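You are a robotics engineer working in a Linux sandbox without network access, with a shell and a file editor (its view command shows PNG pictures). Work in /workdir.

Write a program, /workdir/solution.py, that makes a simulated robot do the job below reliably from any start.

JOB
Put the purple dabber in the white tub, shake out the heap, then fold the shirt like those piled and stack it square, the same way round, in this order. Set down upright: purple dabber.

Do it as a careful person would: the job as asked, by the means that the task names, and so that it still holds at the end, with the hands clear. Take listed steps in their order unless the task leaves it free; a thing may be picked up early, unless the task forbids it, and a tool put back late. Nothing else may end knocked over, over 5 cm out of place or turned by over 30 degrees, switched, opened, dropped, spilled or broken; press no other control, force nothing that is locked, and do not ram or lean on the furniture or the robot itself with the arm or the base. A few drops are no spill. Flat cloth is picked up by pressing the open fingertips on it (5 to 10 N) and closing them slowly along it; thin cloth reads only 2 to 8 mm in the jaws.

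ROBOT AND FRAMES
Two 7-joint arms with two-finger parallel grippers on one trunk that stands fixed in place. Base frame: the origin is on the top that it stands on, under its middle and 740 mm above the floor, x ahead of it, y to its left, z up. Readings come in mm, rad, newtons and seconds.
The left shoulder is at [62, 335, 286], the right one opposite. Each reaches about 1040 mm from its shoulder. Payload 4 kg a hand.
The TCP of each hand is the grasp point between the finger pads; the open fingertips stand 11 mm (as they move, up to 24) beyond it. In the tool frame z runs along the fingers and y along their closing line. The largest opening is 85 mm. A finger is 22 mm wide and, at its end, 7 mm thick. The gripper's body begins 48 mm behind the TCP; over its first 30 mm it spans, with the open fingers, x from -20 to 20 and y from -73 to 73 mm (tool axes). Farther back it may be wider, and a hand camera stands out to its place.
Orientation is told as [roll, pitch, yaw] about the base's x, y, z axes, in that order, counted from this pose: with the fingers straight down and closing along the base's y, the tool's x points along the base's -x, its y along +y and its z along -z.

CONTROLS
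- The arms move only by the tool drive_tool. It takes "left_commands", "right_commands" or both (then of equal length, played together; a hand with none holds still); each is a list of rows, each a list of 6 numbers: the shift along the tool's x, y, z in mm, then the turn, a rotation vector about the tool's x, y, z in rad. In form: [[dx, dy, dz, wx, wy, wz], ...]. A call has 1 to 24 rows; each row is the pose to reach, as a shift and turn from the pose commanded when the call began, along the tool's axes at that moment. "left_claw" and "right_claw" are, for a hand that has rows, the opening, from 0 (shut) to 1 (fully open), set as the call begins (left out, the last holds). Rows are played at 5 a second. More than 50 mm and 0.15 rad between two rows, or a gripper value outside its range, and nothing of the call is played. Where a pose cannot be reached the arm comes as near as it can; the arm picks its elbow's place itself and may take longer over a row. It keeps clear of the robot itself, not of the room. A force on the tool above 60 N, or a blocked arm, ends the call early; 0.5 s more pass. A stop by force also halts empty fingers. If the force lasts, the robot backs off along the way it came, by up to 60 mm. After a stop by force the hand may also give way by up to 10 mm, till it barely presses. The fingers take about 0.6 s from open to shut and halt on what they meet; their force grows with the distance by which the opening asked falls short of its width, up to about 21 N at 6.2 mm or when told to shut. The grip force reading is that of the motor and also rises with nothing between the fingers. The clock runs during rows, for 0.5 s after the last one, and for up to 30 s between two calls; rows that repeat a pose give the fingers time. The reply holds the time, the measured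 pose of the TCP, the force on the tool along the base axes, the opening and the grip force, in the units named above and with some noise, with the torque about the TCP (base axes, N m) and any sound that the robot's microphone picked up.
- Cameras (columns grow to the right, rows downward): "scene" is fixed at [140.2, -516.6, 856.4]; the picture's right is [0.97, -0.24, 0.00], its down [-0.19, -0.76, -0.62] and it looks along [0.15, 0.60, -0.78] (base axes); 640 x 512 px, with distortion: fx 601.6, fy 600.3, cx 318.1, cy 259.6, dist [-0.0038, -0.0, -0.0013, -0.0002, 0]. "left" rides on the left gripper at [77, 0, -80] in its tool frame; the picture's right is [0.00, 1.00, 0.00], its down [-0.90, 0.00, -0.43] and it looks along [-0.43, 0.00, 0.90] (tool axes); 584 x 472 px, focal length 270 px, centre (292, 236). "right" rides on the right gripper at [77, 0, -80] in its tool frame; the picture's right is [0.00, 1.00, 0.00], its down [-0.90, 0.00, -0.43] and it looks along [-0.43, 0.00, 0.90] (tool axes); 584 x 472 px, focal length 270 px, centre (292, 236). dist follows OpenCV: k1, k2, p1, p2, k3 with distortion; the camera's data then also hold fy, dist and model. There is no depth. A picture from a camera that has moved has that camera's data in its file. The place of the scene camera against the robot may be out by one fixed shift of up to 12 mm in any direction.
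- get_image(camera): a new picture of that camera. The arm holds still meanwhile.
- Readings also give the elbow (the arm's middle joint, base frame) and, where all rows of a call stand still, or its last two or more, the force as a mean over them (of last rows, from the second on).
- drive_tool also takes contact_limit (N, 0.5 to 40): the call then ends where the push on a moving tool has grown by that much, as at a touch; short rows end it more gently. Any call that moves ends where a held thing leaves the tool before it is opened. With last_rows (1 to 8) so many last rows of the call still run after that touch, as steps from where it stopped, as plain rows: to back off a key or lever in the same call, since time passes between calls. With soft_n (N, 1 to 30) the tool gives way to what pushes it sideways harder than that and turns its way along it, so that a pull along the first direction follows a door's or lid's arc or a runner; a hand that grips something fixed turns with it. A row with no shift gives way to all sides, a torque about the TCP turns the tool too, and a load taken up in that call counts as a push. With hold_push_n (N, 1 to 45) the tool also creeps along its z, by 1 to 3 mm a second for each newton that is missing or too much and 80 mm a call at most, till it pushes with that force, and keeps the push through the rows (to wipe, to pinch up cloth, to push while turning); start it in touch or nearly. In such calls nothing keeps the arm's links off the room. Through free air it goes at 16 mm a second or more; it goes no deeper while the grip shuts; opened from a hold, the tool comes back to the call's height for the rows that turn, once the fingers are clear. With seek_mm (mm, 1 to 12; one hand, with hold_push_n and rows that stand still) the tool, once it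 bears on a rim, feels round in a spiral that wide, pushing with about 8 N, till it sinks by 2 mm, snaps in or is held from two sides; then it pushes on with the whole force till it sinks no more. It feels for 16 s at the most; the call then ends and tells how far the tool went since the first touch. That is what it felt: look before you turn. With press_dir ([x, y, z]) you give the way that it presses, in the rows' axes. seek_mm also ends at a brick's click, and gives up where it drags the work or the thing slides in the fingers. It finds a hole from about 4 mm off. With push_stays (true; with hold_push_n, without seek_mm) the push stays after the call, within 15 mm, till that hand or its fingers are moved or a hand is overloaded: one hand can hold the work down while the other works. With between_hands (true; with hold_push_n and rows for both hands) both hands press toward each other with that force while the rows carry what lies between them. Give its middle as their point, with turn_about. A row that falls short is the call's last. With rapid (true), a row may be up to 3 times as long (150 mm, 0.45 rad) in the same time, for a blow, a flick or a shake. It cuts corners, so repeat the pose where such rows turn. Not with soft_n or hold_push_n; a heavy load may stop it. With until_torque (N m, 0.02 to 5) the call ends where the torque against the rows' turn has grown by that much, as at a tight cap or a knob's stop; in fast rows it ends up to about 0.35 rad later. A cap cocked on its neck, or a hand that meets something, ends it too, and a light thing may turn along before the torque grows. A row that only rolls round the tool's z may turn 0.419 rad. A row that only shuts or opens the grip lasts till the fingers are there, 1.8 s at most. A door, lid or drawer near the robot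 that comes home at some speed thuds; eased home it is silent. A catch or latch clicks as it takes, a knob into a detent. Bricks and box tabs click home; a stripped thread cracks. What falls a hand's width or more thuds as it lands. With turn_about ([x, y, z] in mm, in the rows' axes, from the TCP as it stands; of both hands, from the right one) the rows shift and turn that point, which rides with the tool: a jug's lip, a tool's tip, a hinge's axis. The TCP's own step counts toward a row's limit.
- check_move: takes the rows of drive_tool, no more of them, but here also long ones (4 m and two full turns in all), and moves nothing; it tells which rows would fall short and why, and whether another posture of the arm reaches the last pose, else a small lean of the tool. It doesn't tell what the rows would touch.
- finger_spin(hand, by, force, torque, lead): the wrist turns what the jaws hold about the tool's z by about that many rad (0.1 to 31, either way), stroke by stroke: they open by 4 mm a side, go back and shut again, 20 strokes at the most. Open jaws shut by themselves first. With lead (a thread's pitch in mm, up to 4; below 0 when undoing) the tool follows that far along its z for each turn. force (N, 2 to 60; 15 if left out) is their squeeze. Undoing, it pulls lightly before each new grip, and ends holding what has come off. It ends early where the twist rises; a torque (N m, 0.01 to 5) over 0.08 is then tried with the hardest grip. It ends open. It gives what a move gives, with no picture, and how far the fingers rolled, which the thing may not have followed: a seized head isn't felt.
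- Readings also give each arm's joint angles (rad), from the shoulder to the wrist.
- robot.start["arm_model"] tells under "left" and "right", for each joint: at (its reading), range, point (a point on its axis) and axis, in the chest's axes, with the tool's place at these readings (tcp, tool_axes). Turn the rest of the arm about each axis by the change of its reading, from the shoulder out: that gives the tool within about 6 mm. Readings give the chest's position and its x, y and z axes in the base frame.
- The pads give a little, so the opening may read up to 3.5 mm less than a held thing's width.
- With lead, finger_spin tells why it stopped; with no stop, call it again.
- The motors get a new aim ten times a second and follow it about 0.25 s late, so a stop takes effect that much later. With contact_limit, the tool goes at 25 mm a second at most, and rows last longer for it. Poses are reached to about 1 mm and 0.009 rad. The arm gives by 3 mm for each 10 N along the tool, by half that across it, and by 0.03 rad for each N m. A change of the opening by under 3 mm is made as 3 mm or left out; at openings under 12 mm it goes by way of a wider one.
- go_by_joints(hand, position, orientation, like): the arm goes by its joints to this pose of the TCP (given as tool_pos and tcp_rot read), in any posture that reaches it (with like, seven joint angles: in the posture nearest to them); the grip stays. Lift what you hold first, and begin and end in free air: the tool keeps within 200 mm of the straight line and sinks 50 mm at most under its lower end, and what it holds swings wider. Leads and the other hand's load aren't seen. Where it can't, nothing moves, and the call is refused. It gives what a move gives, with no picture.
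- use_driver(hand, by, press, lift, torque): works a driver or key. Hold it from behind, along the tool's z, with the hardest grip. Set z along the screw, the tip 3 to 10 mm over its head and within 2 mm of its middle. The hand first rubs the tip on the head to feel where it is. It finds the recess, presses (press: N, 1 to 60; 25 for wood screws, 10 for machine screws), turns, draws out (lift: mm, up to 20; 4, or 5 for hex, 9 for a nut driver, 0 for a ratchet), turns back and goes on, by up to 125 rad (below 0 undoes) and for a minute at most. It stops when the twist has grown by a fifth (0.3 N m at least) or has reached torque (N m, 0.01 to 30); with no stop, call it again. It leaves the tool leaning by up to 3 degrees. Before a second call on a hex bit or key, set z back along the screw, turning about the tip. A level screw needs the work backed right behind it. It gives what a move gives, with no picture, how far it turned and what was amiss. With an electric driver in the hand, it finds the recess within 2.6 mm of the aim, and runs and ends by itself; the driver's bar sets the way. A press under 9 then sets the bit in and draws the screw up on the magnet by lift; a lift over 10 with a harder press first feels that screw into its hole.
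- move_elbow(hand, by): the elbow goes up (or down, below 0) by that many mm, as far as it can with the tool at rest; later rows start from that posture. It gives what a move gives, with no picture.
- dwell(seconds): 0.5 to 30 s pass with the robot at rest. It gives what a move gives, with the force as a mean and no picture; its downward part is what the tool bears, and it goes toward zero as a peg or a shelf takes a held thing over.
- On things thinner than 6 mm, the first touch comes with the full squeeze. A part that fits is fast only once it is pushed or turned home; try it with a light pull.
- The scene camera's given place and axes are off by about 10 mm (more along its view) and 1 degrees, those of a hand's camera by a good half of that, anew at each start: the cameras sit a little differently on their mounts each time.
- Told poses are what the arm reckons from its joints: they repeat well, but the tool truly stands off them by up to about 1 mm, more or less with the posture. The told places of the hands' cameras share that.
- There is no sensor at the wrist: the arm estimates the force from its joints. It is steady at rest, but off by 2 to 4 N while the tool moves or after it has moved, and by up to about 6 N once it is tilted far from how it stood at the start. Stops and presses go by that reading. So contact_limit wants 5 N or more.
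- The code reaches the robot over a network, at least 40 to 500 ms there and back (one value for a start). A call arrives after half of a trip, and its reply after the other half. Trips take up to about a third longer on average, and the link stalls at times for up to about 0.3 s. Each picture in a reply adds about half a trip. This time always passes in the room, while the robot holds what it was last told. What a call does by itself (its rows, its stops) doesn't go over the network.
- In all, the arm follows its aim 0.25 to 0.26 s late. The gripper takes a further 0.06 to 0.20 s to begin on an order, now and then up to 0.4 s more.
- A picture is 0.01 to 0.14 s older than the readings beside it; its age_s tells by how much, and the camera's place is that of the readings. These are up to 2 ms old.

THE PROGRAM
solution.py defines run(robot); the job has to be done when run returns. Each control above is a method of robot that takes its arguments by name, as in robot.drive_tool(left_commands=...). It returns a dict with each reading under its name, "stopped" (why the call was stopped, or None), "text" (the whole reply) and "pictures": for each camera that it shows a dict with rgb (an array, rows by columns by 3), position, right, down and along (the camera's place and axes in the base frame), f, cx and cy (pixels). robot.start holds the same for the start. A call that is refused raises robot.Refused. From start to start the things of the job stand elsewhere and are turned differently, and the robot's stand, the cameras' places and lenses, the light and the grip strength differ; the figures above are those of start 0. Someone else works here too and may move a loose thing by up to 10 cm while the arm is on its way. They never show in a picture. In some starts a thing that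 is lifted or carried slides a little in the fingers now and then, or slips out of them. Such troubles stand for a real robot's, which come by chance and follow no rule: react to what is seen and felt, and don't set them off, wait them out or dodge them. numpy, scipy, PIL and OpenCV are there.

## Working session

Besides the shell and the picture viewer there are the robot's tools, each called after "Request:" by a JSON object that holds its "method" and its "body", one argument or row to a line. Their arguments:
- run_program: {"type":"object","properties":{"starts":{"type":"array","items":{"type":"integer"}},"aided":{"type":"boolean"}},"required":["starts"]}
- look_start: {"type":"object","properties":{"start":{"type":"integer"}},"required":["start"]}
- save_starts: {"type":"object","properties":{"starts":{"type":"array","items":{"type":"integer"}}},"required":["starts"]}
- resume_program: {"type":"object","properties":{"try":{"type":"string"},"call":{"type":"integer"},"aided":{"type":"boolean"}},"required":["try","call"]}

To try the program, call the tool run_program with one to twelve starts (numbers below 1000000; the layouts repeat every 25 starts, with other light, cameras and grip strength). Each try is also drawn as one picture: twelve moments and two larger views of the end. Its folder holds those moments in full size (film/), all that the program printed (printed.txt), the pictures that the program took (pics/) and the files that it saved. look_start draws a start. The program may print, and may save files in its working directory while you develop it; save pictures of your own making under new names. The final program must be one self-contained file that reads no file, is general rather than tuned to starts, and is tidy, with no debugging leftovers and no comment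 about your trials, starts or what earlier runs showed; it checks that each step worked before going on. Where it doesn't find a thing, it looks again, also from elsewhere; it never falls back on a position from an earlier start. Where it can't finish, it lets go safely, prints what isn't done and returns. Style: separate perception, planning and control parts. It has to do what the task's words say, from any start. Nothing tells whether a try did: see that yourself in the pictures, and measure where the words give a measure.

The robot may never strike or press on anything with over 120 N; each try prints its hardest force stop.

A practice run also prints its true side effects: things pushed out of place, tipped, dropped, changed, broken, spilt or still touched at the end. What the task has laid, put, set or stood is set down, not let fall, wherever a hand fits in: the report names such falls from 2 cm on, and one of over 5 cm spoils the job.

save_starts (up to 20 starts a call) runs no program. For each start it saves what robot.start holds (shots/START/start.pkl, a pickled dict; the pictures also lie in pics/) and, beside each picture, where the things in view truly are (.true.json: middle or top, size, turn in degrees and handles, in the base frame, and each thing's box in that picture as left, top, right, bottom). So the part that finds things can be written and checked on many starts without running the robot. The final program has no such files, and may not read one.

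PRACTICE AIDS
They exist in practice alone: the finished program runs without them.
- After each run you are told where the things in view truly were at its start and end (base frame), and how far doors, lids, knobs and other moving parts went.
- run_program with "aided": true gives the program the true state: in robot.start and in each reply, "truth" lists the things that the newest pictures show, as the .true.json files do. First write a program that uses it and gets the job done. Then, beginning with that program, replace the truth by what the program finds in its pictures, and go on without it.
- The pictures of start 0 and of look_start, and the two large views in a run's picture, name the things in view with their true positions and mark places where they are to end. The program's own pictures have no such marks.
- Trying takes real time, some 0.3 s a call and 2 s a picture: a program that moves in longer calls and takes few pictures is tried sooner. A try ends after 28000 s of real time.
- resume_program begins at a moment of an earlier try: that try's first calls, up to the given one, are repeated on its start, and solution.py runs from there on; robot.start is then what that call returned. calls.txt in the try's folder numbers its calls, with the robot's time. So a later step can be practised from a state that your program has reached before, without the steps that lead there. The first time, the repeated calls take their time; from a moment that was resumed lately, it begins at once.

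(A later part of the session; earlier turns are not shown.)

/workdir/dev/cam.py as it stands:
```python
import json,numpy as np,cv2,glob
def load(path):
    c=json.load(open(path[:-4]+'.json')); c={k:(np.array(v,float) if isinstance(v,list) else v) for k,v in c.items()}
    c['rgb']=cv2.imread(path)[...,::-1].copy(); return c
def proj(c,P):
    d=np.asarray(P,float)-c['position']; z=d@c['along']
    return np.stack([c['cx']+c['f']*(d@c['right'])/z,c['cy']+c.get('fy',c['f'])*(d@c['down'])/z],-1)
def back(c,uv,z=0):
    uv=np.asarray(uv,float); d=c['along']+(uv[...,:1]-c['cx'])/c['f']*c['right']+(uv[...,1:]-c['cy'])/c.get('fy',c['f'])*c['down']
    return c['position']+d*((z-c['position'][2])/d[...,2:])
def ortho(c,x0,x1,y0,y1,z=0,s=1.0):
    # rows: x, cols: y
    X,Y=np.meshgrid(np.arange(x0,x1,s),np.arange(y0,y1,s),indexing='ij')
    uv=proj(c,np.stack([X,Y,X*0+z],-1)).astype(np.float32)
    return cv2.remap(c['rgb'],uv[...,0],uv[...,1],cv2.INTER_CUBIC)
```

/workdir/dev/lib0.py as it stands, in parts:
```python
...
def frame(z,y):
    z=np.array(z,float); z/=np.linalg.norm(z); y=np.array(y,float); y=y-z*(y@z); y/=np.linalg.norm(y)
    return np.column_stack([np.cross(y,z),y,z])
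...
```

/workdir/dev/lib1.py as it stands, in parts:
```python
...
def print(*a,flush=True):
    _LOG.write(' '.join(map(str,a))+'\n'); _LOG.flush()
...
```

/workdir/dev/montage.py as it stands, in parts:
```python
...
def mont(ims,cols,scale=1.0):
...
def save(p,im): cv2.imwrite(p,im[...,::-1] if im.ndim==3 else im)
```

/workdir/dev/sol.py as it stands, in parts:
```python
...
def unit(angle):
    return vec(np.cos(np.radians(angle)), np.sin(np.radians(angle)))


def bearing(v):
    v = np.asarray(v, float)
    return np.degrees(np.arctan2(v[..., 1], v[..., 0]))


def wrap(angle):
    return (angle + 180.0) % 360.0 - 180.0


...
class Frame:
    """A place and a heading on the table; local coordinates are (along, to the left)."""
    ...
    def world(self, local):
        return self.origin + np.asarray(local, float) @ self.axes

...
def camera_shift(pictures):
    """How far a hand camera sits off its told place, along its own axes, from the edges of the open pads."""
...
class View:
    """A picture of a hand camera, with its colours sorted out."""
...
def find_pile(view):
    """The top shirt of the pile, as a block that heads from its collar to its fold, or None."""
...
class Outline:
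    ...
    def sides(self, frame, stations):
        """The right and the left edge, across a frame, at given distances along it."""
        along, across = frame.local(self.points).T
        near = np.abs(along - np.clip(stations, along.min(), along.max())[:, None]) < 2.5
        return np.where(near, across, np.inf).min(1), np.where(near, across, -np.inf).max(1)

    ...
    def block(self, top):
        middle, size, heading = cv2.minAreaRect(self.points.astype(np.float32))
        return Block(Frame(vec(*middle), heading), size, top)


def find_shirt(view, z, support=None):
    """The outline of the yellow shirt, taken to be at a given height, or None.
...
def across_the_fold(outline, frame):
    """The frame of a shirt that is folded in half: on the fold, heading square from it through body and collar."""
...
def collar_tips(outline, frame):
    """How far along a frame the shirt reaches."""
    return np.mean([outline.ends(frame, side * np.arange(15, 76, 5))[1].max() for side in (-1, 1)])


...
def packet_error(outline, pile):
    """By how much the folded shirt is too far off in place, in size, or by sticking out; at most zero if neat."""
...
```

View /workdir/viz/t.png

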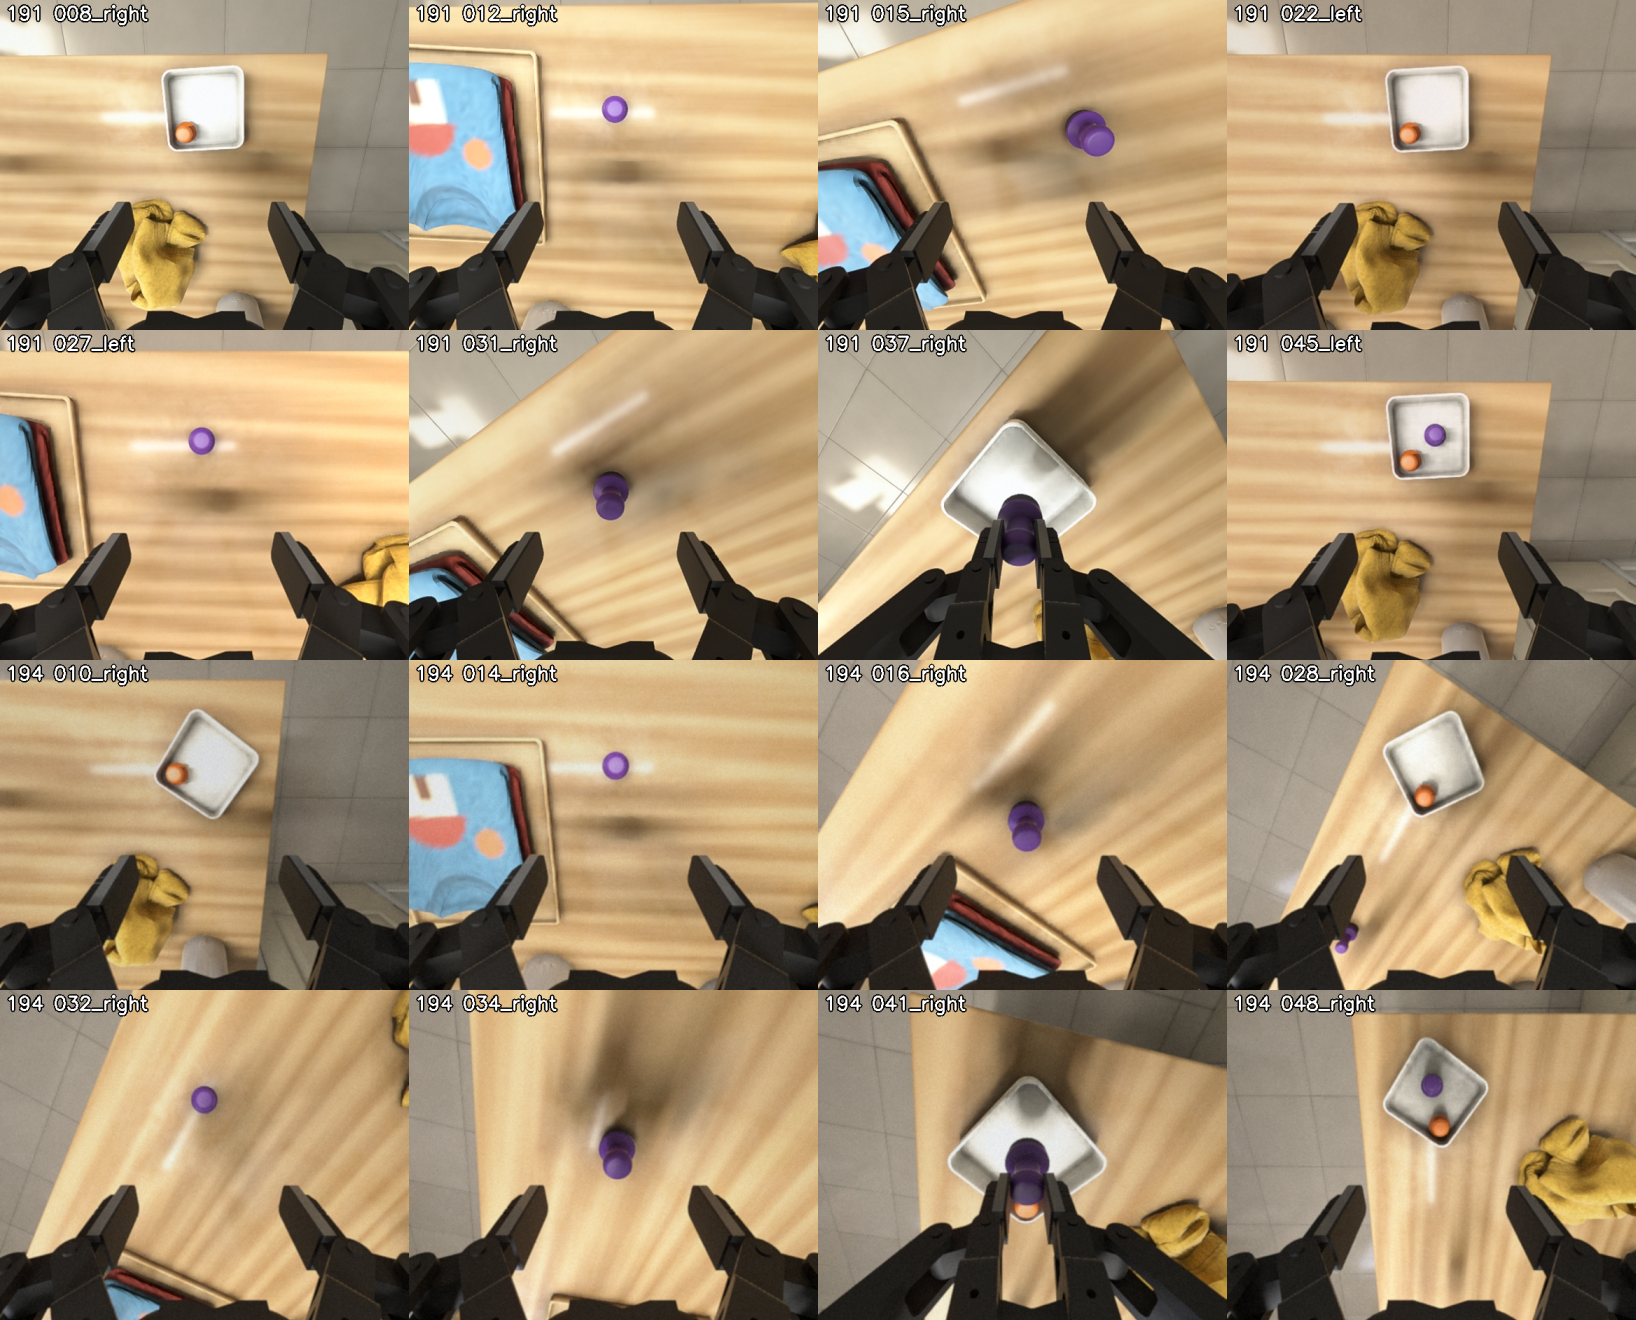

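```bash
cd /workdir && cmp solution.py final_v8.py && cat > solution.py <<'E'
def run(robot):
    print(robot.start["stopped"])
    print(robot.start["text"][:1500])
E
```

```text
(no output)
```

Request:
{"method": "resume_program", "body": {
  "try": "044_start194",
  "call": 16
}}

```text
start 194: the program ran to its end; ended at 40 s after 0 calls; force stops 0; side effects: none; picture: runs/045_start194/film.png
truly, at the start (base frame, mm): purple dabber middle [426.0, 208.0, 25.0], turned 71.0 degrees; dabber tub top [441.0, -332.0, 4.0], turned 56.0 degrees; yellow painting shirt middle [187.0, -201.0, 32.0], its own corners (two of the hem, then the upper outer ends) [[191.0, -152.0, 1.0], [206.0, -216.0, 1.0], [227.0, -279.0, 1.0], [132.0, -153.0, 1.0]], the middle of its top edge [205.0, -238.0, 34.0], 19% lying open; white tub middle [441.0, -332.0, 20.0], turned 56.0 degrees; orange dabber middle [433.0, -289.0, 29.0], turned 56.0 degrees
truly, at the end (base frame, mm): purple dabber middle [429.0, 27.0, 25.0], turned 59.0 degrees; dabber tub top [441.0, -332.0, 4.0], turned 56.0 degrees; yellow painting shirt middle [187.0, -201.0, 32.0], its own corners (two of the hem, then the upper outer ends) [[191.0, -152.0, 1.0], [206.0, -216.0, 1.0], [227.0, -279.0, 1.0], [132.0, -153.0, 1.0]], the middle of its top edge [205.0, -238.0, 34.0], 19% lying open; folded blue painting shirt middle [322.0, 417.0, 35.0], turned 91.0 degrees; orange dabber middle [433.0, -289.0, 29.0], turned 56.0 degrees; folded red painting shirt middle [315.0, 416.0, 14.0], turned 90.0 degrees; shirt tray middle [319.0, 416.0, 7.0], turned 90.0 degrees; white tub middle [441.0, -332.0, 20.0], turned 56.0 degrees
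stopped in row 11 (right hand): the held thing left the tool; the commanded pose is now the measured one
clock: 40.0
left_tool_pos: [399.0, 323.7, 223.8]
left_tcp_rot: [-0.004, -0.003, 3.14]
left_force: [1.2, 0.0, 1.3]
left_wrist_torque: [-0.01, 0.24, -0.06]
left_grip_width: 85.2
left_gripper_force: 0.0
left_joint angles: [0.037, 0.176, 0.023, 1.955, 0.0, 1.016, -0.012]
left_elbow: [133.9, 333.1, 700.0]
right_tool_pos: [434.5, -57.0, 60.6]
right_tcp_rot: [0.002, -0.002, 2.067]
right_force: [-0.6, 1.0, 0.5]
right_wrist_torque: [-0.17, 0.03, -0.14]
right_grip_width: 0.0
right_gripper_force: 28.2
right_joint angles: [0.642, 0.679, 0.024, 1.775, -0.028, 0.688, -1.676]
right_elbow: [275.0, -176.0, 612.9]
left joints allow a turn about the tool's z of: [3.142, -3.142]
right joints allow a turn about the tool's z of: [2.269, -5.76]
chest position: [0.1, 0.0, 285.8]
chest axes: [[1.0, -0.0001, 0.0], [0.0001, 1.0, 0.0], [0.0, 0.0, 1.0]]
stopped in row 11 (right hand): the held thing left the tool; the commanded pose is now the measured one
```

```bash
cd /workdir && cp final_v8.py solution.py && md5sum solution.py && cat $(ls -d runs/* | tail -1)/printed.txt
```

```text
58d29ffc6e861e1234c868ce648665b2  solution.py
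stopped in row 11 (right hand): the held thing left the tool; the commanded pose is now the measured one
clock: 40.0
left_tool_pos: [399.0, 323.7, 223.8]
left_tcp_rot: [-0.004, -0.003, 3.14]
left_force: [1.2, 0.0, 1.3]
left_wrist_torque: [-0.01, 0.24, -0.06]
left_grip_width: 85.2
left_gripper_force: 0.0
left_joint angles: [0.037, 0.176, 0.023, 1.955, 0.0, 1.016, -0.012]
left_elbow: [133.9, 333.1, 700.0]
right_tool_pos: [434.5, -57.0, 60.6]
right_tcp_rot: [0.002, -0.002, 2.067]
right_force: [-0.6, 1.0, 0.5]
right_wrist_torque: [-0.17, 0.03, -0.14]
right_grip_width: 0.0
right_gripper_force: 28.2
right_joint angles: [0.642, 0.679, 0.024, 1.775, -0.028, 0.688, -1.676]
right_elbow: [275.0, -176.0, 612.9]
left joints allow a turn about the tool's z of: [3.142, -3.142]
right joints allow a turn about the tool's z of: [2.269, -5.76]
chest position: [0.1, 0.0, 285.8]
chest axes: [[1.0, -0.0001, 0.0], [0.0001, 1.0, 0.0], [0.0, 0.0, 1.0]]
stopped in row 11 (right hand): the held thing left the tool; the commanded pose is now the measured one
```

Request:
{"method": "run_program", "body": {
  "starts": [199,200,201,202,203,204,205,206,207,208,209,210],
  "aided": false
}}

```text
start 199: the program ran to its end; ended at 317 s after 116 calls; force stops 0; side effects: none; picture: runs/046_start199/film.png
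truly, at the start (base frame, mm): purple dabber middle [435.0, 268.0, 25.0], turned 118.0 degrees; dabber tub top [432.0, -250.0, 4.0], turned 96.0 degrees; yellow painting shirt middle [242.0, -34.0, 32.0], its own corners (two of the hem, then the upper outer ends) [[254.0, 13.0, 1.0], [259.0, -52.0, 1.0], [268.0, -118.0, 1.0], [196.0, 22.0, 1.0]], the middle of its top edge [254.0, -74.0, 34.0], 19% lying open; orange dabber middle [398.0, -222.0, 29.0], turned 96.0 degrees; white tub middle [432.0, -250.0, 20.0], turned 96.0 degrees
truly, at the end (base frame, mm): purple dabber middle [443.0, -259.0, 29.0], turned 92.0 degrees; dabber tub top [432.0, -250.0, 4.0], turned 96.0 degrees; yellow painting shirt middle [341.0, 463.0, 59.0], its own corners (two of the hem, then the upper outer ends) [[247.0, 418.0, 47.0], [240.0, 465.0, 47.0], [332.0, 424.0, 46.0], [326.0, 470.0, 65.0]], the middle of its top edge [237.0, 454.0, 57.0], 26% lying open; orange dabber middle [398.0, -222.0, 29.0], turned 96.0 degrees; white tub middle [432.0, -250.0, 20.0], turned 96.0 degrees; folded blue painting shirt middle [337.0, 463.0, 35.0], turned 102.0 degrees; folded red painting shirt middle [330.0, 455.0, 14.0], turned 101.0 degrees

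start 200: the program ran to its end; ended at 319 s after 128 calls; force stops 0; side effects: none; picture: runs/046_start200/film.png
truly, at the start (base frame, mm): purple dabber middle [426.0, 232.0, 25.0], turned 113.0 degrees; dabber tub top [441.0, -231.0, 4.0], turned 102.0 degrees; yellow painting shirt middle [246.0, -223.0, 32.0], its own corners (two of the hem, then the upper outer ends) [[242.0, -174.0, 1.0], [267.0, -235.0, 1.0], [298.0, -294.0, 1.0], [184.0, -185.0, 1.0]], the middle of its top edge [270.0, -257.0, 34.0], 19% lying open; orange dabber middle [405.0, -207.0, 29.0], turned 102.0 degrees; white tub middle [441.0, -231.0, 20.0], turned 102.0 degrees
truly, at the end (base frame, mm): purple dabber middle [456.0, -238.0, 29.0], turned 106.0 degrees; dabber tub top [441.0, -231.0, 4.0], turned 102.0 degrees; yellow painting shirt middle [303.0, 434.0, 57.0], its own corners (two of the hem, then the upper outer ends) [[235.0, 383.0, 48.0], [223.0, 434.0, 47.0], [287.0, 415.0, 53.0], [281.0, 444.0, 56.0]], the middle of its top edge [194.0, 395.0, 47.0], 31% lying open; orange dabber middle [405.0, -207.0, 29.0], turned 102.0 degrees; white tub middle [441.0, -231.0, 20.0], turned 102.0 degrees; folded blue painting shirt middle [300.0, 433.0, 35.0], turned 107.0 degrees; folded red painting shirt middle [294.0, 428.0, 14.0], turned 106.0 degrees; shirt tray middle [298.0, 430.0, 7.0], turned 107.0 degrees

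start 201: the program ran to its end; ended at 272 s after 102 calls; force stops 0; side effects: none; picture: runs/046_start201/film.png
truly, at the start (base frame, mm): purple dabber middle [442.0, 99.0, 25.0], turned 70.0 degrees; dabber tub top [460.0, -304.0, 4.0], turned 111.0 degrees; yellow painting shirt middle [232.0, -318.0, 32.0], its own corners (two of the hem, then the upper outer ends) [[254.0, -274.0, 1.0], [244.0, -339.0, 1.0], [238.0, -405.0, 1.0], [199.0, -252.0, 1.0]], the middle of its top edge [234.0, -359.0, 34.0], 19% lying open; orange dabber middle [420.0, -286.0, 29.0], turned 111.0 degrees; white tub middle [460.0, -304.0, 20.0], turned 111.0 degrees
truly, at the end (base frame, mm): purple dabber middle [472.0, -312.0, 29.0], turned 61.0 degrees; dabber tub top [460.0, -304.0, 4.0], turned 111.0 degrees; yellow painting shirt middle [376.0, 313.0, 57.0], its own corners (two of the hem, then the upper outer ends) [[284.0, 302.0, 47.0], [282.0, 333.0, 47.0], [372.0, 271.0, 55.0], [342.0, 307.0, 46.0]], the middle of its top edge [266.0, 322.0, 51.0], 29% lying open; folded blue painting shirt middle [372.0, 306.0, 35.0], turned 90.0 degrees; orange dabber middle [420.0, -286.0, 29.0], turned 111.0 degrees; folded red painting shirt middle [366.0, 306.0, 14.0], turned 89.0 degrees; white tub middle [460.0, -304.0, 20.0], turned 111.0 degrees; shirt tray middle [369.0, 304.0, 7.0], turned 89.0 degrees

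start 202: the program ran to its end; ended at 314 s after 114 calls; force stops 0; side effects: none; picture: runs/046_start202/film.png
truly, at the start (base frame, mm): purple dabber middle [435.0, 204.0, 25.0], turned 84.0 degrees; dabber tub top [386.0, -290.0, 4.0], turned 96.0 degrees; yellow painting shirt middle [204.0, -195.0, 32.0], its own corners (two of the hem, then the upper outer ends) [[222.0, -150.0, 1.0], [217.0, -215.0, 1.0], [217.0, -282.0, 1.0], [166.0, -132.0, 1.0]], the middle of its top edge [209.0, -236.0, 34.0], 19% lying open; orange dabber middle [352.0, -263.0, 29.0], turned 96.0 degrees; white tub middle [386.0, -290.0, 20.0], turned 96.0 degrees
truly, at the end (base frame, mm): purple dabber middle [400.0, -303.0, 29.0], turned 61.0 degrees; dabber tub top [386.0, -290.0, 4.0], turned 96.0 degrees; yellow painting shirt middle [329.0, 408.0, 58.0], its own corners (two of the hem, then the upper outer ends) [[256.0, 375.0, 47.0], [236.0, 416.0, 47.0], [319.0, 371.0, 47.0], [305.0, 428.0, 50.0]], the middle of its top edge [221.0, 381.0, 47.0], 29% lying open; orange dabber middle [352.0, -263.0, 29.0], turned 96.0 degrees; folded blue painting shirt middle [321.0, 409.0, 35.0], turned 103.0 degrees; white tub middle [386.0, -290.0, 20.0], turned 96.0 degrees; folded red painting shirt middle [314.0, 401.0, 14.0], turned 102.0 degrees; shirt tray middle [318.0, 407.0, 7.0], turned 103.0 degrees

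start 203: the program ran to its end; ended at 289 s after 113 calls; force stops 0; side effects: none; picture: runs/046_start203/film.png
truly, at the start (base frame, mm): purple dabber middle [463.0, 230.0, 25.0], turned 85.0 degrees; dabber tub top [454.0, -260.0, 4.0], turned 120.0 degrees; yellow painting shirt middle [197.0, -120.0, 32.0], its own corners (two of the hem, then the upper outer ends) [[225.0, -80.0, 1.0], [207.0, -143.0, 1.0], [193.0, -208.0, 1.0], [173.0, -51.0, 1.0]], the middle of its top edge [194.0, -162.0, 34.0], 19% lying open; orange dabber middle [412.0, -248.0, 29.0], turned 120.0 degrees; white tub middle [454.0, -260.0, 20.0], turned 120.0 degrees
truly, at the end (base frame, mm): purple dabber middle [466.0, -262.0, 29.0], turned 84.0 degrees; dabber tub top [454.0, -260.0, 4.0], turned 120.0 degrees; yellow painting shirt middle [393.0, 393.0, 58.0], its own corners (two of the hem, then the upper outer ends) [[296.0, 369.0, 51.0], [302.0, 411.0, 47.0], [386.0, 358.0, 50.0], [376.0, 403.0, 56.0]], the middle of its top edge [289.0, 406.0, 59.0], 27% lying open; folded blue painting shirt middle [385.0, 395.0, 35.0], turned 89.0 degrees; orange dabber middle [412.0, -248.0, 29.0], turned 120.0 degrees; white tub middle [454.0, -260.0, 20.0], turned 120.0 degrees; folded red painting shirt middle [379.0, 396.0, 14.0], turned 88.0 degrees; shirt tray middle [382.0, 394.0, 7.0], turned 88.0 degrees

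start 204: the program ran to its end; ended at 294 s after 114 calls; force stops 0; side effects: none; picture: runs/046_start204/film.png
truly, at the start (base frame, mm): purple dabber middle [434.0, -284.0, 25.0], turned 106.0 degrees; dabber tub top [446.0, -738.0, 4.0], turned 68.0 degrees; yellow painting shirt middle [228.0, -641.0, 32.0], its own corners (two of the hem, then the upper outer ends) [[246.0, -595.0, 1.0], [243.0, -661.0, 1.0], [244.0, -727.0, 1.0], [189.0, -579.0, 1.0]], the middle of its top edge [235.0, -682.0, 34.0], 19% lying open; orange dabber middle [429.0, -698.0, 29.0], turned 68.0 degrees; white tub middle [446.0, -738.0, 20.0], turned 68.0 degrees; folded blue painting shirt middle [348.0, -67.0, 35.0], turned 117.0 degrees; folded red painting shirt middle [343.0, -66.0, 14.0], turned 116.0 degrees; shirt tray middle [346.0, -70.0, 7.0], turned 116.0 degrees
truly, at the end (base frame, mm): purple dabber middle [452.0, -750.0, 29.0], turned 68.0 degrees; dabber tub top [446.0, -738.0, 4.0], turned 68.0 degrees; yellow painting shirt middle [360.0, -68.0, 57.0], its own corners (two of the hem, then the upper outer ends) [[281.0, -126.0, 47.0], [278.0, -72.0, 47.0], [359.0, -83.0, 47.0], [319.0, -65.0, 58.0]], the middle of its top edge [256.0, -116.0, 47.0], 30% lying open

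start 205: the program ran to its end; ended at 312 s after 110 calls; force stops 0; side effects: none; picture: runs/046_start205/film.png
truly, at the start (base frame, mm): purple dabber middle [441.0, 229.0, 25.0], turned 95.0 degrees; dabber tub top [449.0, -309.0, 4.0], turned 114.0 degrees; yellow painting shirt middle [204.0, -189.0, 32.0], its own corners (two of the hem, then the upper outer ends) [[228.0, -147.0, 1.0], [215.0, -211.0, 1.0], [207.0, -278.0, 1.0], [174.0, -123.0, 1.0]], the middle of its top edge [204.0, -231.0, 34.0], 19% lying open; orange dabber middle [408.0, -293.0, 29.0], turned 114.0 degrees; white tub middle [449.0, -309.0, 20.0], turned 114.0 degrees; folded blue painting shirt middle [319.0, 386.0, 35.0], turned 89.0 degrees; folded red painting shirt middle [312.0, 387.0, 14.0], turned 88.0 degrees; shirt tray middle [316.0, 385.0, 7.0], turned 88.0 degrees
truly, at the end (base frame, mm): purple dabber middle [463.0, -315.0, 29.0], turned 133.0 degrees; dabber tub top [449.0, -309.0, 4.0], turned 114.0 degrees; yellow painting shirt middle [323.0, 390.0, 58.0], its own corners (two of the hem, then the upper outer ends) [[259.0, 403.0, 47.0], [260.0, 441.0, 51.0], [291.0, 372.0, 64.0], [293.0, 385.0, 47.0]], the middle of its top edge [203.0, 396.0, 47.0], 30% lying open; orange dabber middle [408.0, -293.0, 29.0], turned 114.0 degrees; folded blue painting shirt middle [319.0, 386.0, 35.0], turned 89.0 degrees; white tub middle [449.0, -309.0, 20.0], turned 114.0 degrees; folded red painting shirt middle [312.0, 387.0, 14.0], turned 88.0 degrees; shirt tray middle [316.0, 385.0, 7.0], turned 88.0 degrees

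start 206: the program ran to its end; ended at 263 s after 106 calls; force stops 0; side effects: none; picture: runs/046_start206/film.png
truly, at the start (base frame, mm): purple dabber middle [460.0, 211.0, 25.0], turned 72.0 degrees; dabber tub top [423.0, -320.0, 4.0], turned 58.0 degrees; yellow painting shirt middle [252.0, -206.0, 32.0], its own corners (two of the hem, then the upper outer ends) [[285.0, -169.0, 1.0], [259.0, -230.0, 1.0], [237.0, -293.0, 1.0], [237.0, -135.0, 1.0]], the middle of its top edge [244.0, -247.0, 34.0], 19% lying open; white tub middle [423.0, -320.0, 20.0], turned 58.0 degrees; orange dabber middle [413.0, -277.0, 29.0], turned 58.0 degrees
truly, at the end (base frame, mm): purple dabber middle [427.0, -340.0, 29.0], turned 40.0 degrees; dabber tub top [423.0, -320.0, 4.0], turned 58.0 degrees; yellow painting shirt middle [346.0, 408.0, 59.0], its own corners (two of the hem, then the upper outer ends) [[259.0, 374.0, 47.0], [279.0, 404.0, 49.0], [336.0, 395.0, 47.0], [328.0, 404.0, 59.0]], the middle of its top edge [231.0, 404.0, 47.0], 28% lying open; orange dabber middle [413.0, -277.0, 29.0], turned 58.0 degrees; folded blue painting shirt middle [342.0, 412.0, 35.0], turned 96.0 degrees; white tub middle [423.0, -320.0, 20.0], turned 58.0 degrees; folded red painting shirt middle [333.0, 406.0, 14.0], turned 95.0 degrees; shirt tray middle [339.0, 410.0, 7.0], turned 96.0 degrees

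start 207: the program ran to its end; ended at 290 s after 119 calls; force stops 0; side effects: none; picture: runs/046_start207/film.png
truly, at the start (base frame, mm): purple dabber middle [359.0, 256.0, 25.0], turned 73.0 degrees; dabber tub top [396.0, -224.0, 4.0], turned 78.0 degrees; yellow painting shirt middle [165.0, -172.0, 32.0], its own corners (two of the hem, then the upper outer ends) [[169.0, -123.0, 1.0], [184.0, -187.0, 1.0], [204.0, -251.0, 1.0], [110.0, -123.0, 1.0]], the middle of its top edge [183.0, -209.0, 34.0], 19% lying open; white tub middle [396.0, -224.0, 20.0], turned 78.0 degrees; orange dabber middle [373.0, -187.0, 29.0], turned 78.0 degrees; folded blue painting shirt middle [283.0, 477.0, 35.0], turned 82.0 degrees; folded red painting shirt middle [277.0, 484.0, 14.0], turned 81.0 degrees
truly, at the end (base frame, mm): purple dabber middle [406.0, -236.0, 29.0], turned 45.0 degrees; dabber tub top [396.0, -224.0, 4.0], turned 78.0 degrees; yellow painting shirt middle [289.0, 476.0, 57.0], its own corners (two of the hem, then the upper outer ends) [[195.0, 461.0, 52.0], [216.0, 506.0, 47.0], [285.0, 458.0, 47.0], [255.0, 494.0, 50.0]], the middle of its top edge [178.0, 490.0, 47.0], 30% lying open; orange dabber middle [373.0, -187.0, 29.0], turned 78.0 degrees; white tub middle [396.0, -224.0, 20.0], turned 78.0 degrees; folded blue painting shirt middle [283.0, 477.0, 35.0], turned 82.0 degrees

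start 208: the program ran to its end; ended at 298 s after 112 calls; force stops 0; side effects: none; picture: runs/046_start208/film.png
truly, at the start (base frame, mm): purple dabber middle [358.0, 265.0, 25.0], turned 109.0 degrees; dabber tub top [368.0, -261.0, 4.0], turned 105.0 degrees; yellow painting shirt middle [165.0, -126.0, 32.0], its own corners (two of the hem, then the upper outer ends) [[183.0, -80.0, 1.0], [179.0, -146.0, 1.0], [179.0, -213.0, 1.0], [126.0, -64.0, 1.0]], the middle of its top edge [171.0, -167.0, 34.0], 19% lying open; orange dabber middle [330.0, -239.0, 29.0], turned 105.0 degrees; white tub middle [368.0, -261.0, 20.0], turned 105.0 degrees
truly, at the end (base frame, mm): purple dabber middle [381.0, -265.0, 29.0], turned 94.0 degrees; dabber tub top [368.0, -261.0, 4.0], turned 105.0 degrees; yellow painting shirt middle [302.0, 462.0, 59.0], its own corners (two of the hem, then the upper outer ends) [[197.0, 439.0, 47.0], [222.0, 478.0, 47.0], [301.0, 443.0, 47.0], [282.0, 476.0, 70.0]], the middle of its top edge [197.0, 479.0, 53.0], 27% lying open; orange dabber middle [330.0, -239.0, 29.0], turned 105.0 degrees; white tub middle [368.0, -261.0, 20.0], turned 105.0 degrees; folded blue painting shirt middle [292.0, 460.0, 35.0], turned 83.0 degrees; folded red painting shirt middle [286.0, 466.0, 14.0], turned 82.0 degrees

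start 209: the program ran to its end; ended at 276 s after 109 calls; force stops 0; side effects: none; picture: runs/046_start209/film.png
truly, at the start (base frame, mm): purple dabber middle [385.0, 222.0, 25.0], turned 86.0 degrees; dabber tub top [399.0, -280.0, 4.0], turned 56.0 degrees; yellow painting shirt middle [198.0, -91.0, 32.0], its own corners (two of the hem, then the upper outer ends) [[214.0, -45.0, 1.0], [212.0, -110.0, 1.0], [215.0, -177.0, 1.0], [157.0, -30.0, 1.0]], the middle of its top edge [205.0, -132.0, 34.0], 19% lying open; white tub middle [399.0, -280.0, 20.0], turned 56.0 degrees; orange dabber middle [390.0, -237.0, 29.0], turned 56.0 degrees
truly, at the end (base frame, mm): purple dabber middle [404.0, -296.0, 29.0], turned 53.0 degrees; dabber tub top [399.0, -280.0, 4.0], turned 56.0 degrees; yellow painting shirt middle [330.0, 423.0, 58.0], its own corners (two of the hem, then the upper outer ends) [[239.0, 366.0, 47.0], [264.0, 414.0, 47.0], [308.0, 404.0, 47.0], [311.0, 456.0, 66.0]], the middle of its top edge [216.0, 400.0, 49.0], 29% lying open; orange dabber middle [390.0, -237.0, 29.0], turned 56.0 degrees; white tub middle [399.0, -280.0, 20.0], turned 56.0 degrees; shirt tray middle [313.0, 419.0, 7.0], turned 97.0 degrees

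start 210: the program ran to its end; ended at 273 s after 112 calls; force stops 0; side effects: none; picture: runs/046_start210/film.png
truly, at the start (base frame, mm): purple dabber middle [419.0, -97.0, 25.0], turned 75.0 degrees; dabber tub top [396.0, -623.0, 4.0], turned 120.0 degrees; yellow painting shirt middle [248.0, -492.0, 32.0], its own corners (two of the hem, then the upper outer ends) [[280.0, -455.0, 1.0], [255.0, -516.0, 1.0], [235.0, -579.0, 1.0], [232.0, -421.0, 1.0]], the middle of its top edge [241.0, -533.0, 34.0], 19% lying open; orange dabber middle [353.0, -611.0, 29.0], turned 120.0 degrees; white tub middle [396.0, -623.0, 20.0], turned 120.0 degrees; folded blue painting shirt middle [334.0, 129.0, 35.0], turned 96.0 degrees; folded red painting shirt middle [325.0, 124.0, 14.0], turned 95.0 degrees; shirt tray middle [331.0, 127.0, 7.0], turned 95.0 degrees
truly, at the end (base frame, mm): purple dabber middle [411.0, -628.0, 29.0], turned 74.0 degrees; dabber tub top [396.0, -623.0, 4.0], turned 120.0 degrees; yellow painting shirt middle [334.0, 137.0, 58.0], its own corners (two of the hem, then the upper outer ends) [[260.0, 117.0, 47.0], [260.0, 182.0, 58.0], [311.0, 115.0, 59.0], [317.0, 133.0, 49.0]], the middle of its top edge [218.0, 124.0, 46.0], 29% lying open; folded blue painting shirt middle [334.0, 129.0, 35.0], turned 96.0 degrees; folded red painting shirt middle [325.0, 124.0, 14.0], turned 95.0 degrees
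```

```bash
cd /workdir && cmp solution.py final_v8.py && for d in runs/046_*; do echo "== $d: pics $(ls $d/pics/*.png | wc -l) printed: $(cat $d/printed.txt | head -5)"; done; cd dev; python3 fin2.py 046 199:337,463,102 200:300,433,107 201:372,306,90 202:321,409,103 203:385,395,89 204:348,-67,117 205:319,386,89 206:342,412,96 207:283,477,82 208:292,460,83 209:316,421,97 210:334,129,96
```

```text
== runs/046_start199: pics 17 printed: 
== runs/046_start200: pics 20 printed: 
== runs/046_start201: pics 17 printed: 
== runs/046_start202: pics 17 printed: 
== runs/046_start203: pics 17 printed: 
== runs/046_start204: pics 17 printed: 
== runs/046_start205: pics 17 printed: 
== runs/046_start206: pics 17 printed: 
== runs/046_start207: pics 17 printed: 
== runs/046_start208: pics 17 printed: 
== runs/046_start209: pics 17 printed: 
== runs/046_start210: pics 17 printed: 
199 size [222. 184.] edges beyond pile [-5. -2. -4. -0.] sticks out [6. 2. 1. 4.]
200 size [227. 206.] edges beyond pile [ 3. -6.  9.  8.] sticks out [10.  2.  2.  1.]
201 size [219. 193.] edges beyond pile [-3. -6. -1.  5.] sticks out [8. 1. 1. 2.]
202 size [224. 200.] edges beyond pile [-5.  0. 10.  1.] sticks out [8. 2. 1. 2.]
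203 size [219. 190.] edges beyond pile [-10.   0.  -0.   1.] sticks out [6. 2. 1. 1.]
204 size [224. 198.] edges beyond pile [-8.  4.  9. -1.] sticks out [6. 4. 1. 1.]
205 size [229. 192.] edges beyond pile [ 1. -1. -2.  6.] sticks out [8. 2. 1. 1.]
206 size [228. 187.] edges beyond pile [  2.  -3.   8. -10.] sticks out [6. 3. 2. 4.]
207 size [218. 215.] edges beyond pile [-7. -4. 10. 16.] sticks out [6. 3. 4. 5.]
208 size [220. 192.] edges beyond pile [-6. -4.  1.  2.] sticks out [7. 2. 1. 0.]
209 size [226. 197.] edges beyond pile [-3.  0.  4.  4.] sticks out [9. 3. 1. 3.]
210 size [226. 193.] edges beyond pile [ 0. -3. -4.  8.] sticks out [7. 1. 1. 5.]
```

View /workdir/viz/t.png

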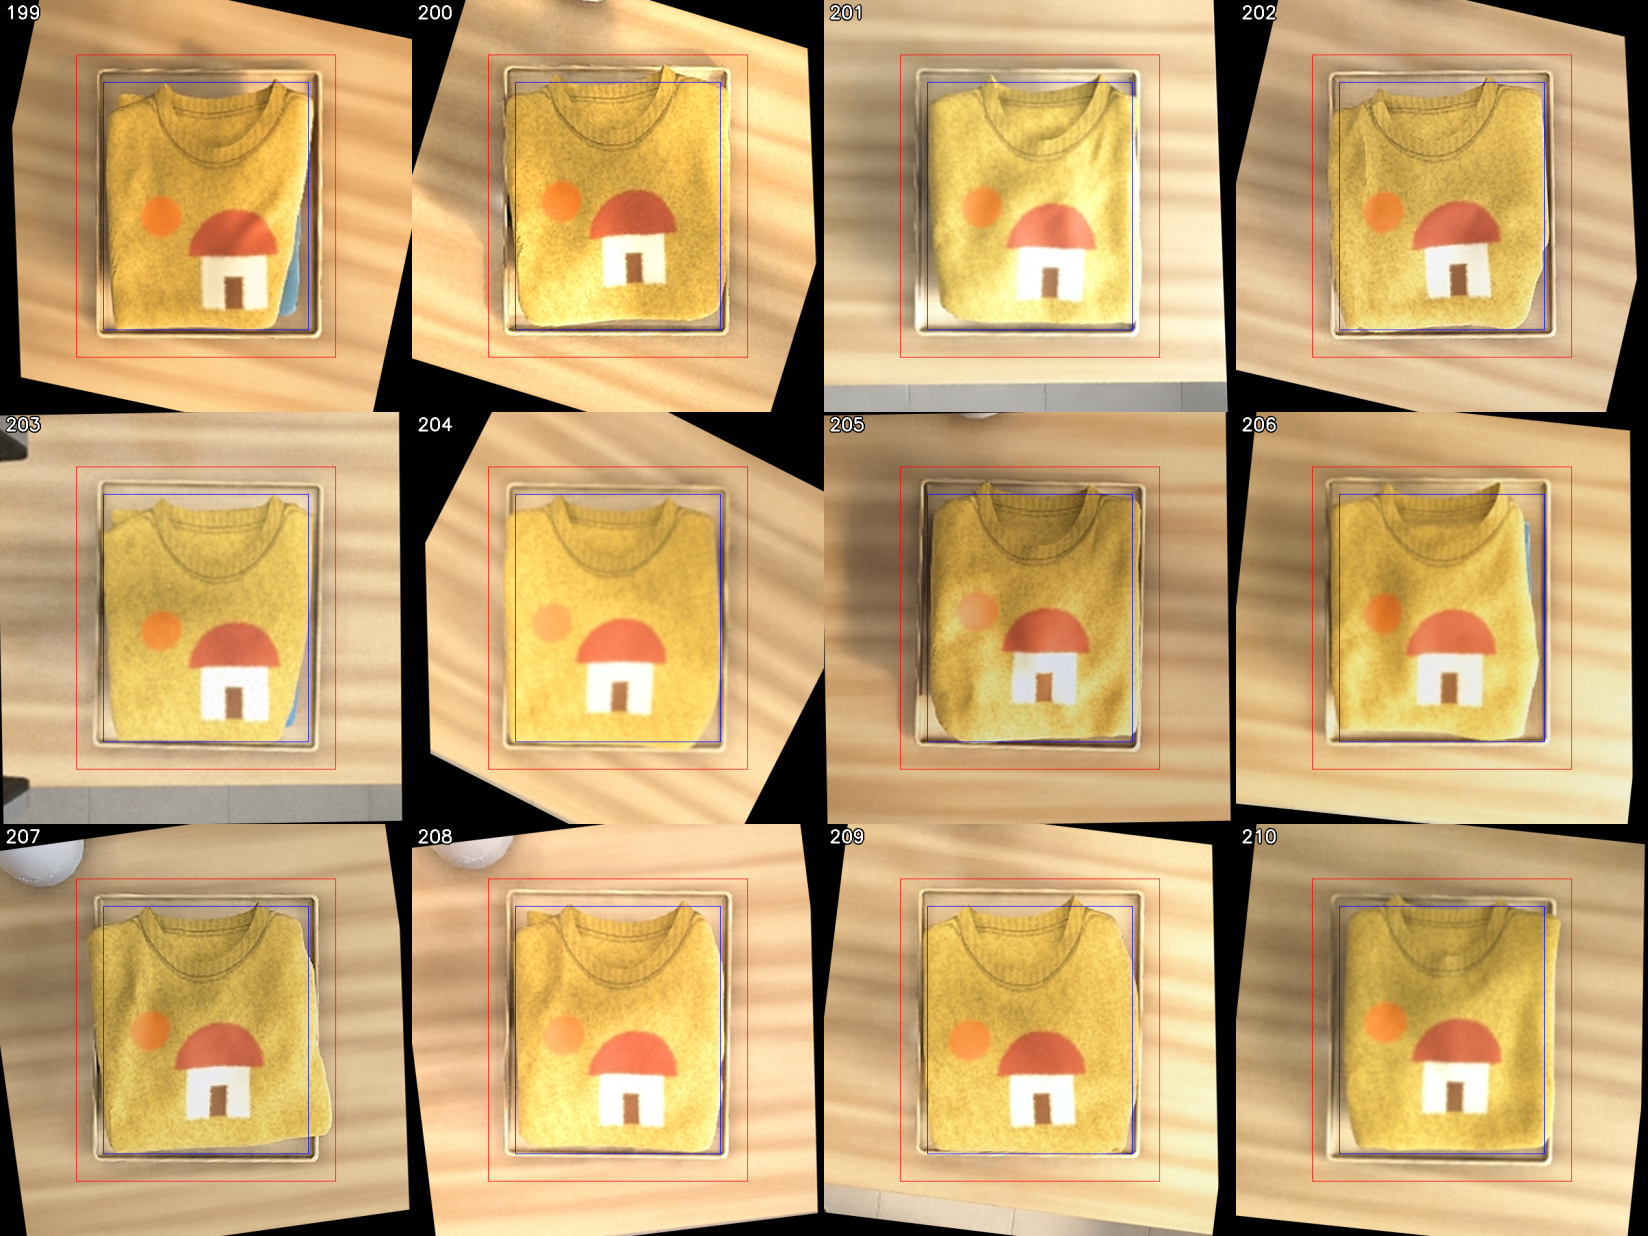

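```bash
cd /workdir/dev && ls -ld --time-style=full-iso ../runs/04[1-6]_start182 ../runs/045* | cat; cat > edge.py <<'E'
"""edge.py : the program's own view of pile, half fold and packet for the runs given"""
import sys,glob,json,pickle
from cam import *; from montage import *
import sol
T={12:(308,315,103),13:(334,460,79),14:(282,446,84),15:(305,406,94),16:(382,431,87),17:(302,419,102),18:(337,431,62),19:(322,417,91),20:(307,424,81),21:(308,401,92),22:(325,460,105),23:(377,433,103),
24:(337,463,102),0:(300,433,107),1:(372,306,90),2:(321,409,103),3:(385,395,89),4:(348,-67,117),5:(319,386,89),6:(342,412,96),7:(283,477,82),8:(292,460,83),9:(316,421,97),10:(334,129,96)}
ims=[]
for run in sys.argv[1:]:
  for d in sorted(glob.glob(f'/workdir/runs/{run}_start*')):
    s=int(d.split('start')[-1])
    fs=sorted(glob.glob(d+'/pics/*_left.png')+glob.glob(d+'/pics/*_right.png'),key=lambda f:int(f.split('/')[-1].split('_')[0]))
    shs={}
    def view(f):
        hand=f.split('_')[-1][:-4]
        if hand not in shs: shs[hand]=sol.camera_shift([load(g) for g in fs if g.endswith(hand+'.png') and not g.split('/')[-1].startswith('000')][:3])
        c=load(f); v=sol.View(c,shs[hand],[]); c['position']=v.place; return v,c
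    pile=sol.find_pile(view(fs[-4])[0])
    v,c=view(fs[-3]); oh=sol.find_shirt(v,12)
    b=oh.block(0); h=sol.bearing(b.place-oh.roof)
    cand=[b.frame.heading+k*90 for k in range(4)]; h=min(cand,key=lambda a:abs(sol.wrap(a-h)))
    half=sol.across_the_fold(oh,sol.Frame(b.place-115*sol.unit(h),h))
    hs=np.array(oh.sides(half,np.array([20.,50,162]))).round()
    o=sol.find_shirt(view(fs[-2])[0],61,pile); hp=np.array(pile.size)/2
    r,l=o.sides(pile.frame,np.array([-.55,0,.7])*hp[0])
    t=T.get(s%25)
    print(s,'pile',np.round(pile.size),'off',None if t is None else (pile.place-t[:2]).round(),'err %.1f'%sol.packet_error(o,pile),'| -y side',(-r-hp[1]).round(),'+y side',(l-hp[1]).round(),'| half h %d'%sol.wrap(half.heading-pile.frame.heading),half.origin.round(),hs[0],hs[1],'len %d'%sol.collar_tips(oh,half))
    x,y=half.world((115,0)); sc=1.0; R=260
    im=ortho(c,int(x)-R,int(x)+R,int(y)-R,int(y)+R,12,sc).copy(); n=im.shape[0]
    im=cv2.warpAffine(im,cv2.getRotationMatrix2D((n/2,n/2),-half.heading+180,1),(n,n))[100:-100]
    ims.append(lab(im,f'{s} {(-r-hp[1])[2]:.0f} {(l-hp[1])[2]:.0f}'))
save('/workdir/viz/t.png',mont(ims,4,0.8))
E
python3 edge.py 044 046
```

```text
drwxr-xr-x 4 agent agent 4096 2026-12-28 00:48:57.435471611 +0000 ../runs/042_start182
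drwxr-xr-x 4 agent agent 4096 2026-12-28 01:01:48.707436974 +0000 ../runs/043_start182
drwxr-xr-x 3 agent agent 4096 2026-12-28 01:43:15.935325275 +0000 ../runs/045_start194
187 pile [227. 191.] off [-0.  2.] err -11.3 | -y side [-8. -3. -8.] +y side [-2. -1. -2.] | half h 61 [ 290. -139.] [-159. -187. -189.] [166. 176. 192.] len 225
188 pile [226. 189.] off [-3.  1.] err -7.5 | -y side [13. 10.  4.] +y side [-12.  -9. -14.] | half h 98 [288.  -0.] [-166. -179. -187.] [152. 161. 168.] len 221
189 pile [227. 188.] off [3. 1.] err -8.8 | -y side [-9. -6. -9.] +y side [ 5.  8. 17.] | half h 167 [418. -10.] [-159. -177. -190.] [167. 183. 186.] len 225
190 pile [227. 190.] off [2. 2.] err -5.6 | -y side [3. 4. 2.] +y side [ -7.  -9. -17.] | half h -80 [280. 147.] [-159. -157. -189.] [165. 186. 180.] len 230
191 pile [226. 187.] off [2. 3.] err -9.0 | -y side [6. 8. 3.] +y side [ -6.  -8. -23.] | half h -73 [284. 124.] [-166. -168. -194.] [159. 167. 181.] len 225
192 pile [228. 191.] off [-1. -1.] err -11.1 | -y side [7. 9. 6.] +y side [-6. -3. -8.] | half h -87 [279. 115.] [-158. -163. -194.] [168. 164. 201.] len 232
193 pile [226. 192.] off [0. 1.] err -9.1 | -y side [6. 6. 8.] +y side [-2. -1. -7.] | half h 118 [ 324. -135.] [-163. -193. -182.] [161. 180. 176.] len 220
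194 pile [228. 189.] off [ 3. -2.] err -5.7 | -y side [1. 3. 3.] +y side [ -8.  -5. -17.] | half h -61 [270. 101.] [-161. -186. -186.] [168. 184. 189.] len 223
195 pile [226. 190.] off [1. 3.] err -9.4 | -y side [9. 8. 6.] +y side [-1.  4. -6.] | half h 111 [ 352. -108.] [-162. -174. -188.] [166. 178. 194.] len 222
196 pile [227. 190.] off [ 2. -2.] err -6.8 | -y side [7. 7. 4.] +y side [ -2.  -4. -19.] | half h 133 [387. -47.] [-169. -194. -185.] [155. 170. 177.] len 221
197 pile [229. 189.] off [3. 3.] err -7.3 | -y side [5. 4. 6.] +y side [-2.  2.  2.] | half h 20 [128. -14.] [ -71.  -92. -114.] [114. 116. 106.] len 360
198 pile [229. 190.] off [-1.  1.] err -7.0 | -y side [11. 10. 16.] +y side [-0.  1. -5.] | half h -89 [276. 118.] [-158. -156. -195.] [169. 166. 198.] len 234
199 pile [228. 189.] off [0. 4.] err -9.3 | -y side [-3. -2. -3.] +y side [  1. -11. -30.] | half h -88 [284. 123.] [-165. -196. -184.] [160. 171. 177.] len 223
200 pile [228. 190.] off [2. 3.] err -6.7 | -y side [10.  5.  2.] +y side [ 5.  5. -4.] | half h -15 [143.  15.] [-102. -111. -115.] [ 80.  88. 112.] len 367
201 pile [229. 191.] off [0. 0.] err -8.2 | -y side [-4. -4. -9.] +y side [4. 4. 2.] | half h 74 [ 285. -131.] [-167. -180. -193.] [160. 170. 192.] len 222
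202 pile [230. 190.] off [2. 2.] err -6.8 | -y side [7. 9. 6.] +y side [ -0.  -0. -16.] | half h 20 [170. -78.] [ -51.  -77. -129.] [113. 137. 106.] len 364
203 pile [227. 191.] off [3. 1.] err -8.9 | -y side [-0. -2. -5.] +y side [  0.  -4. -18.] | half h -74 [283. 119.] [-163. -194. -180.] [163. 183. 177.] len 221
204 pile [227. 189.] off [2. 2.] err -7.6 | -y side [ 9. 11. 11.] +y side [-4. -1. -7.] | half h -39 [153. 305.] [-102. -106. -113.] [ 79.  85. 108.] len 369
205 pile [228. 190.] off [ 0. -0.] err -6.4 | -y side [-6. -4. -5.] +y side [6. 5. 5.] | half h 75 [ 290. -122.] [-158. -160. -197.] [168. 163. 200.] len 235
206 pile [226. 191.] off [-1. -1.] err -9.4 | -y side [6. 6. 4.] +y side [-19. -11. -15.] | half h -81 [280. 117.] [-159. -164. -194.] [166. 171. 192.] len 230
207 pile [230. 190.] off [1. 2.] err -1.2 | -y side [11.  8.  1.] +y side [-0.  6. 15.] | half h 96 [297. -91.] [-157. -167. -180.] [166. 179. 194.] len 227
208 pile [227. 190.] off [3. 1.] err -9.6 | -y side [ 1.  1. -1.] +y side [ 1.  1. -6.] | half h 96 [294. -94.] [-158. -170. -159.] [163. 167. 190.] len 216
209 pile [228. 189.] off [ 6. -1.] err -5.6 | -y side [ 2.  3. -2.] +y side [ 1.  7. -3.] | half h 172 [440.  12.] [-156. -157. -191.] [160. 178. 178.] len 226
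210 pile [225. 191.] off [ 1. -2.] err -8.0 | -y side [ -9.  -8. -13.] +y side [9. 9. 9.] | half h 84 [ 324. -304.] [-156. -174. -190.] [167. 179. 194.] len 231
```

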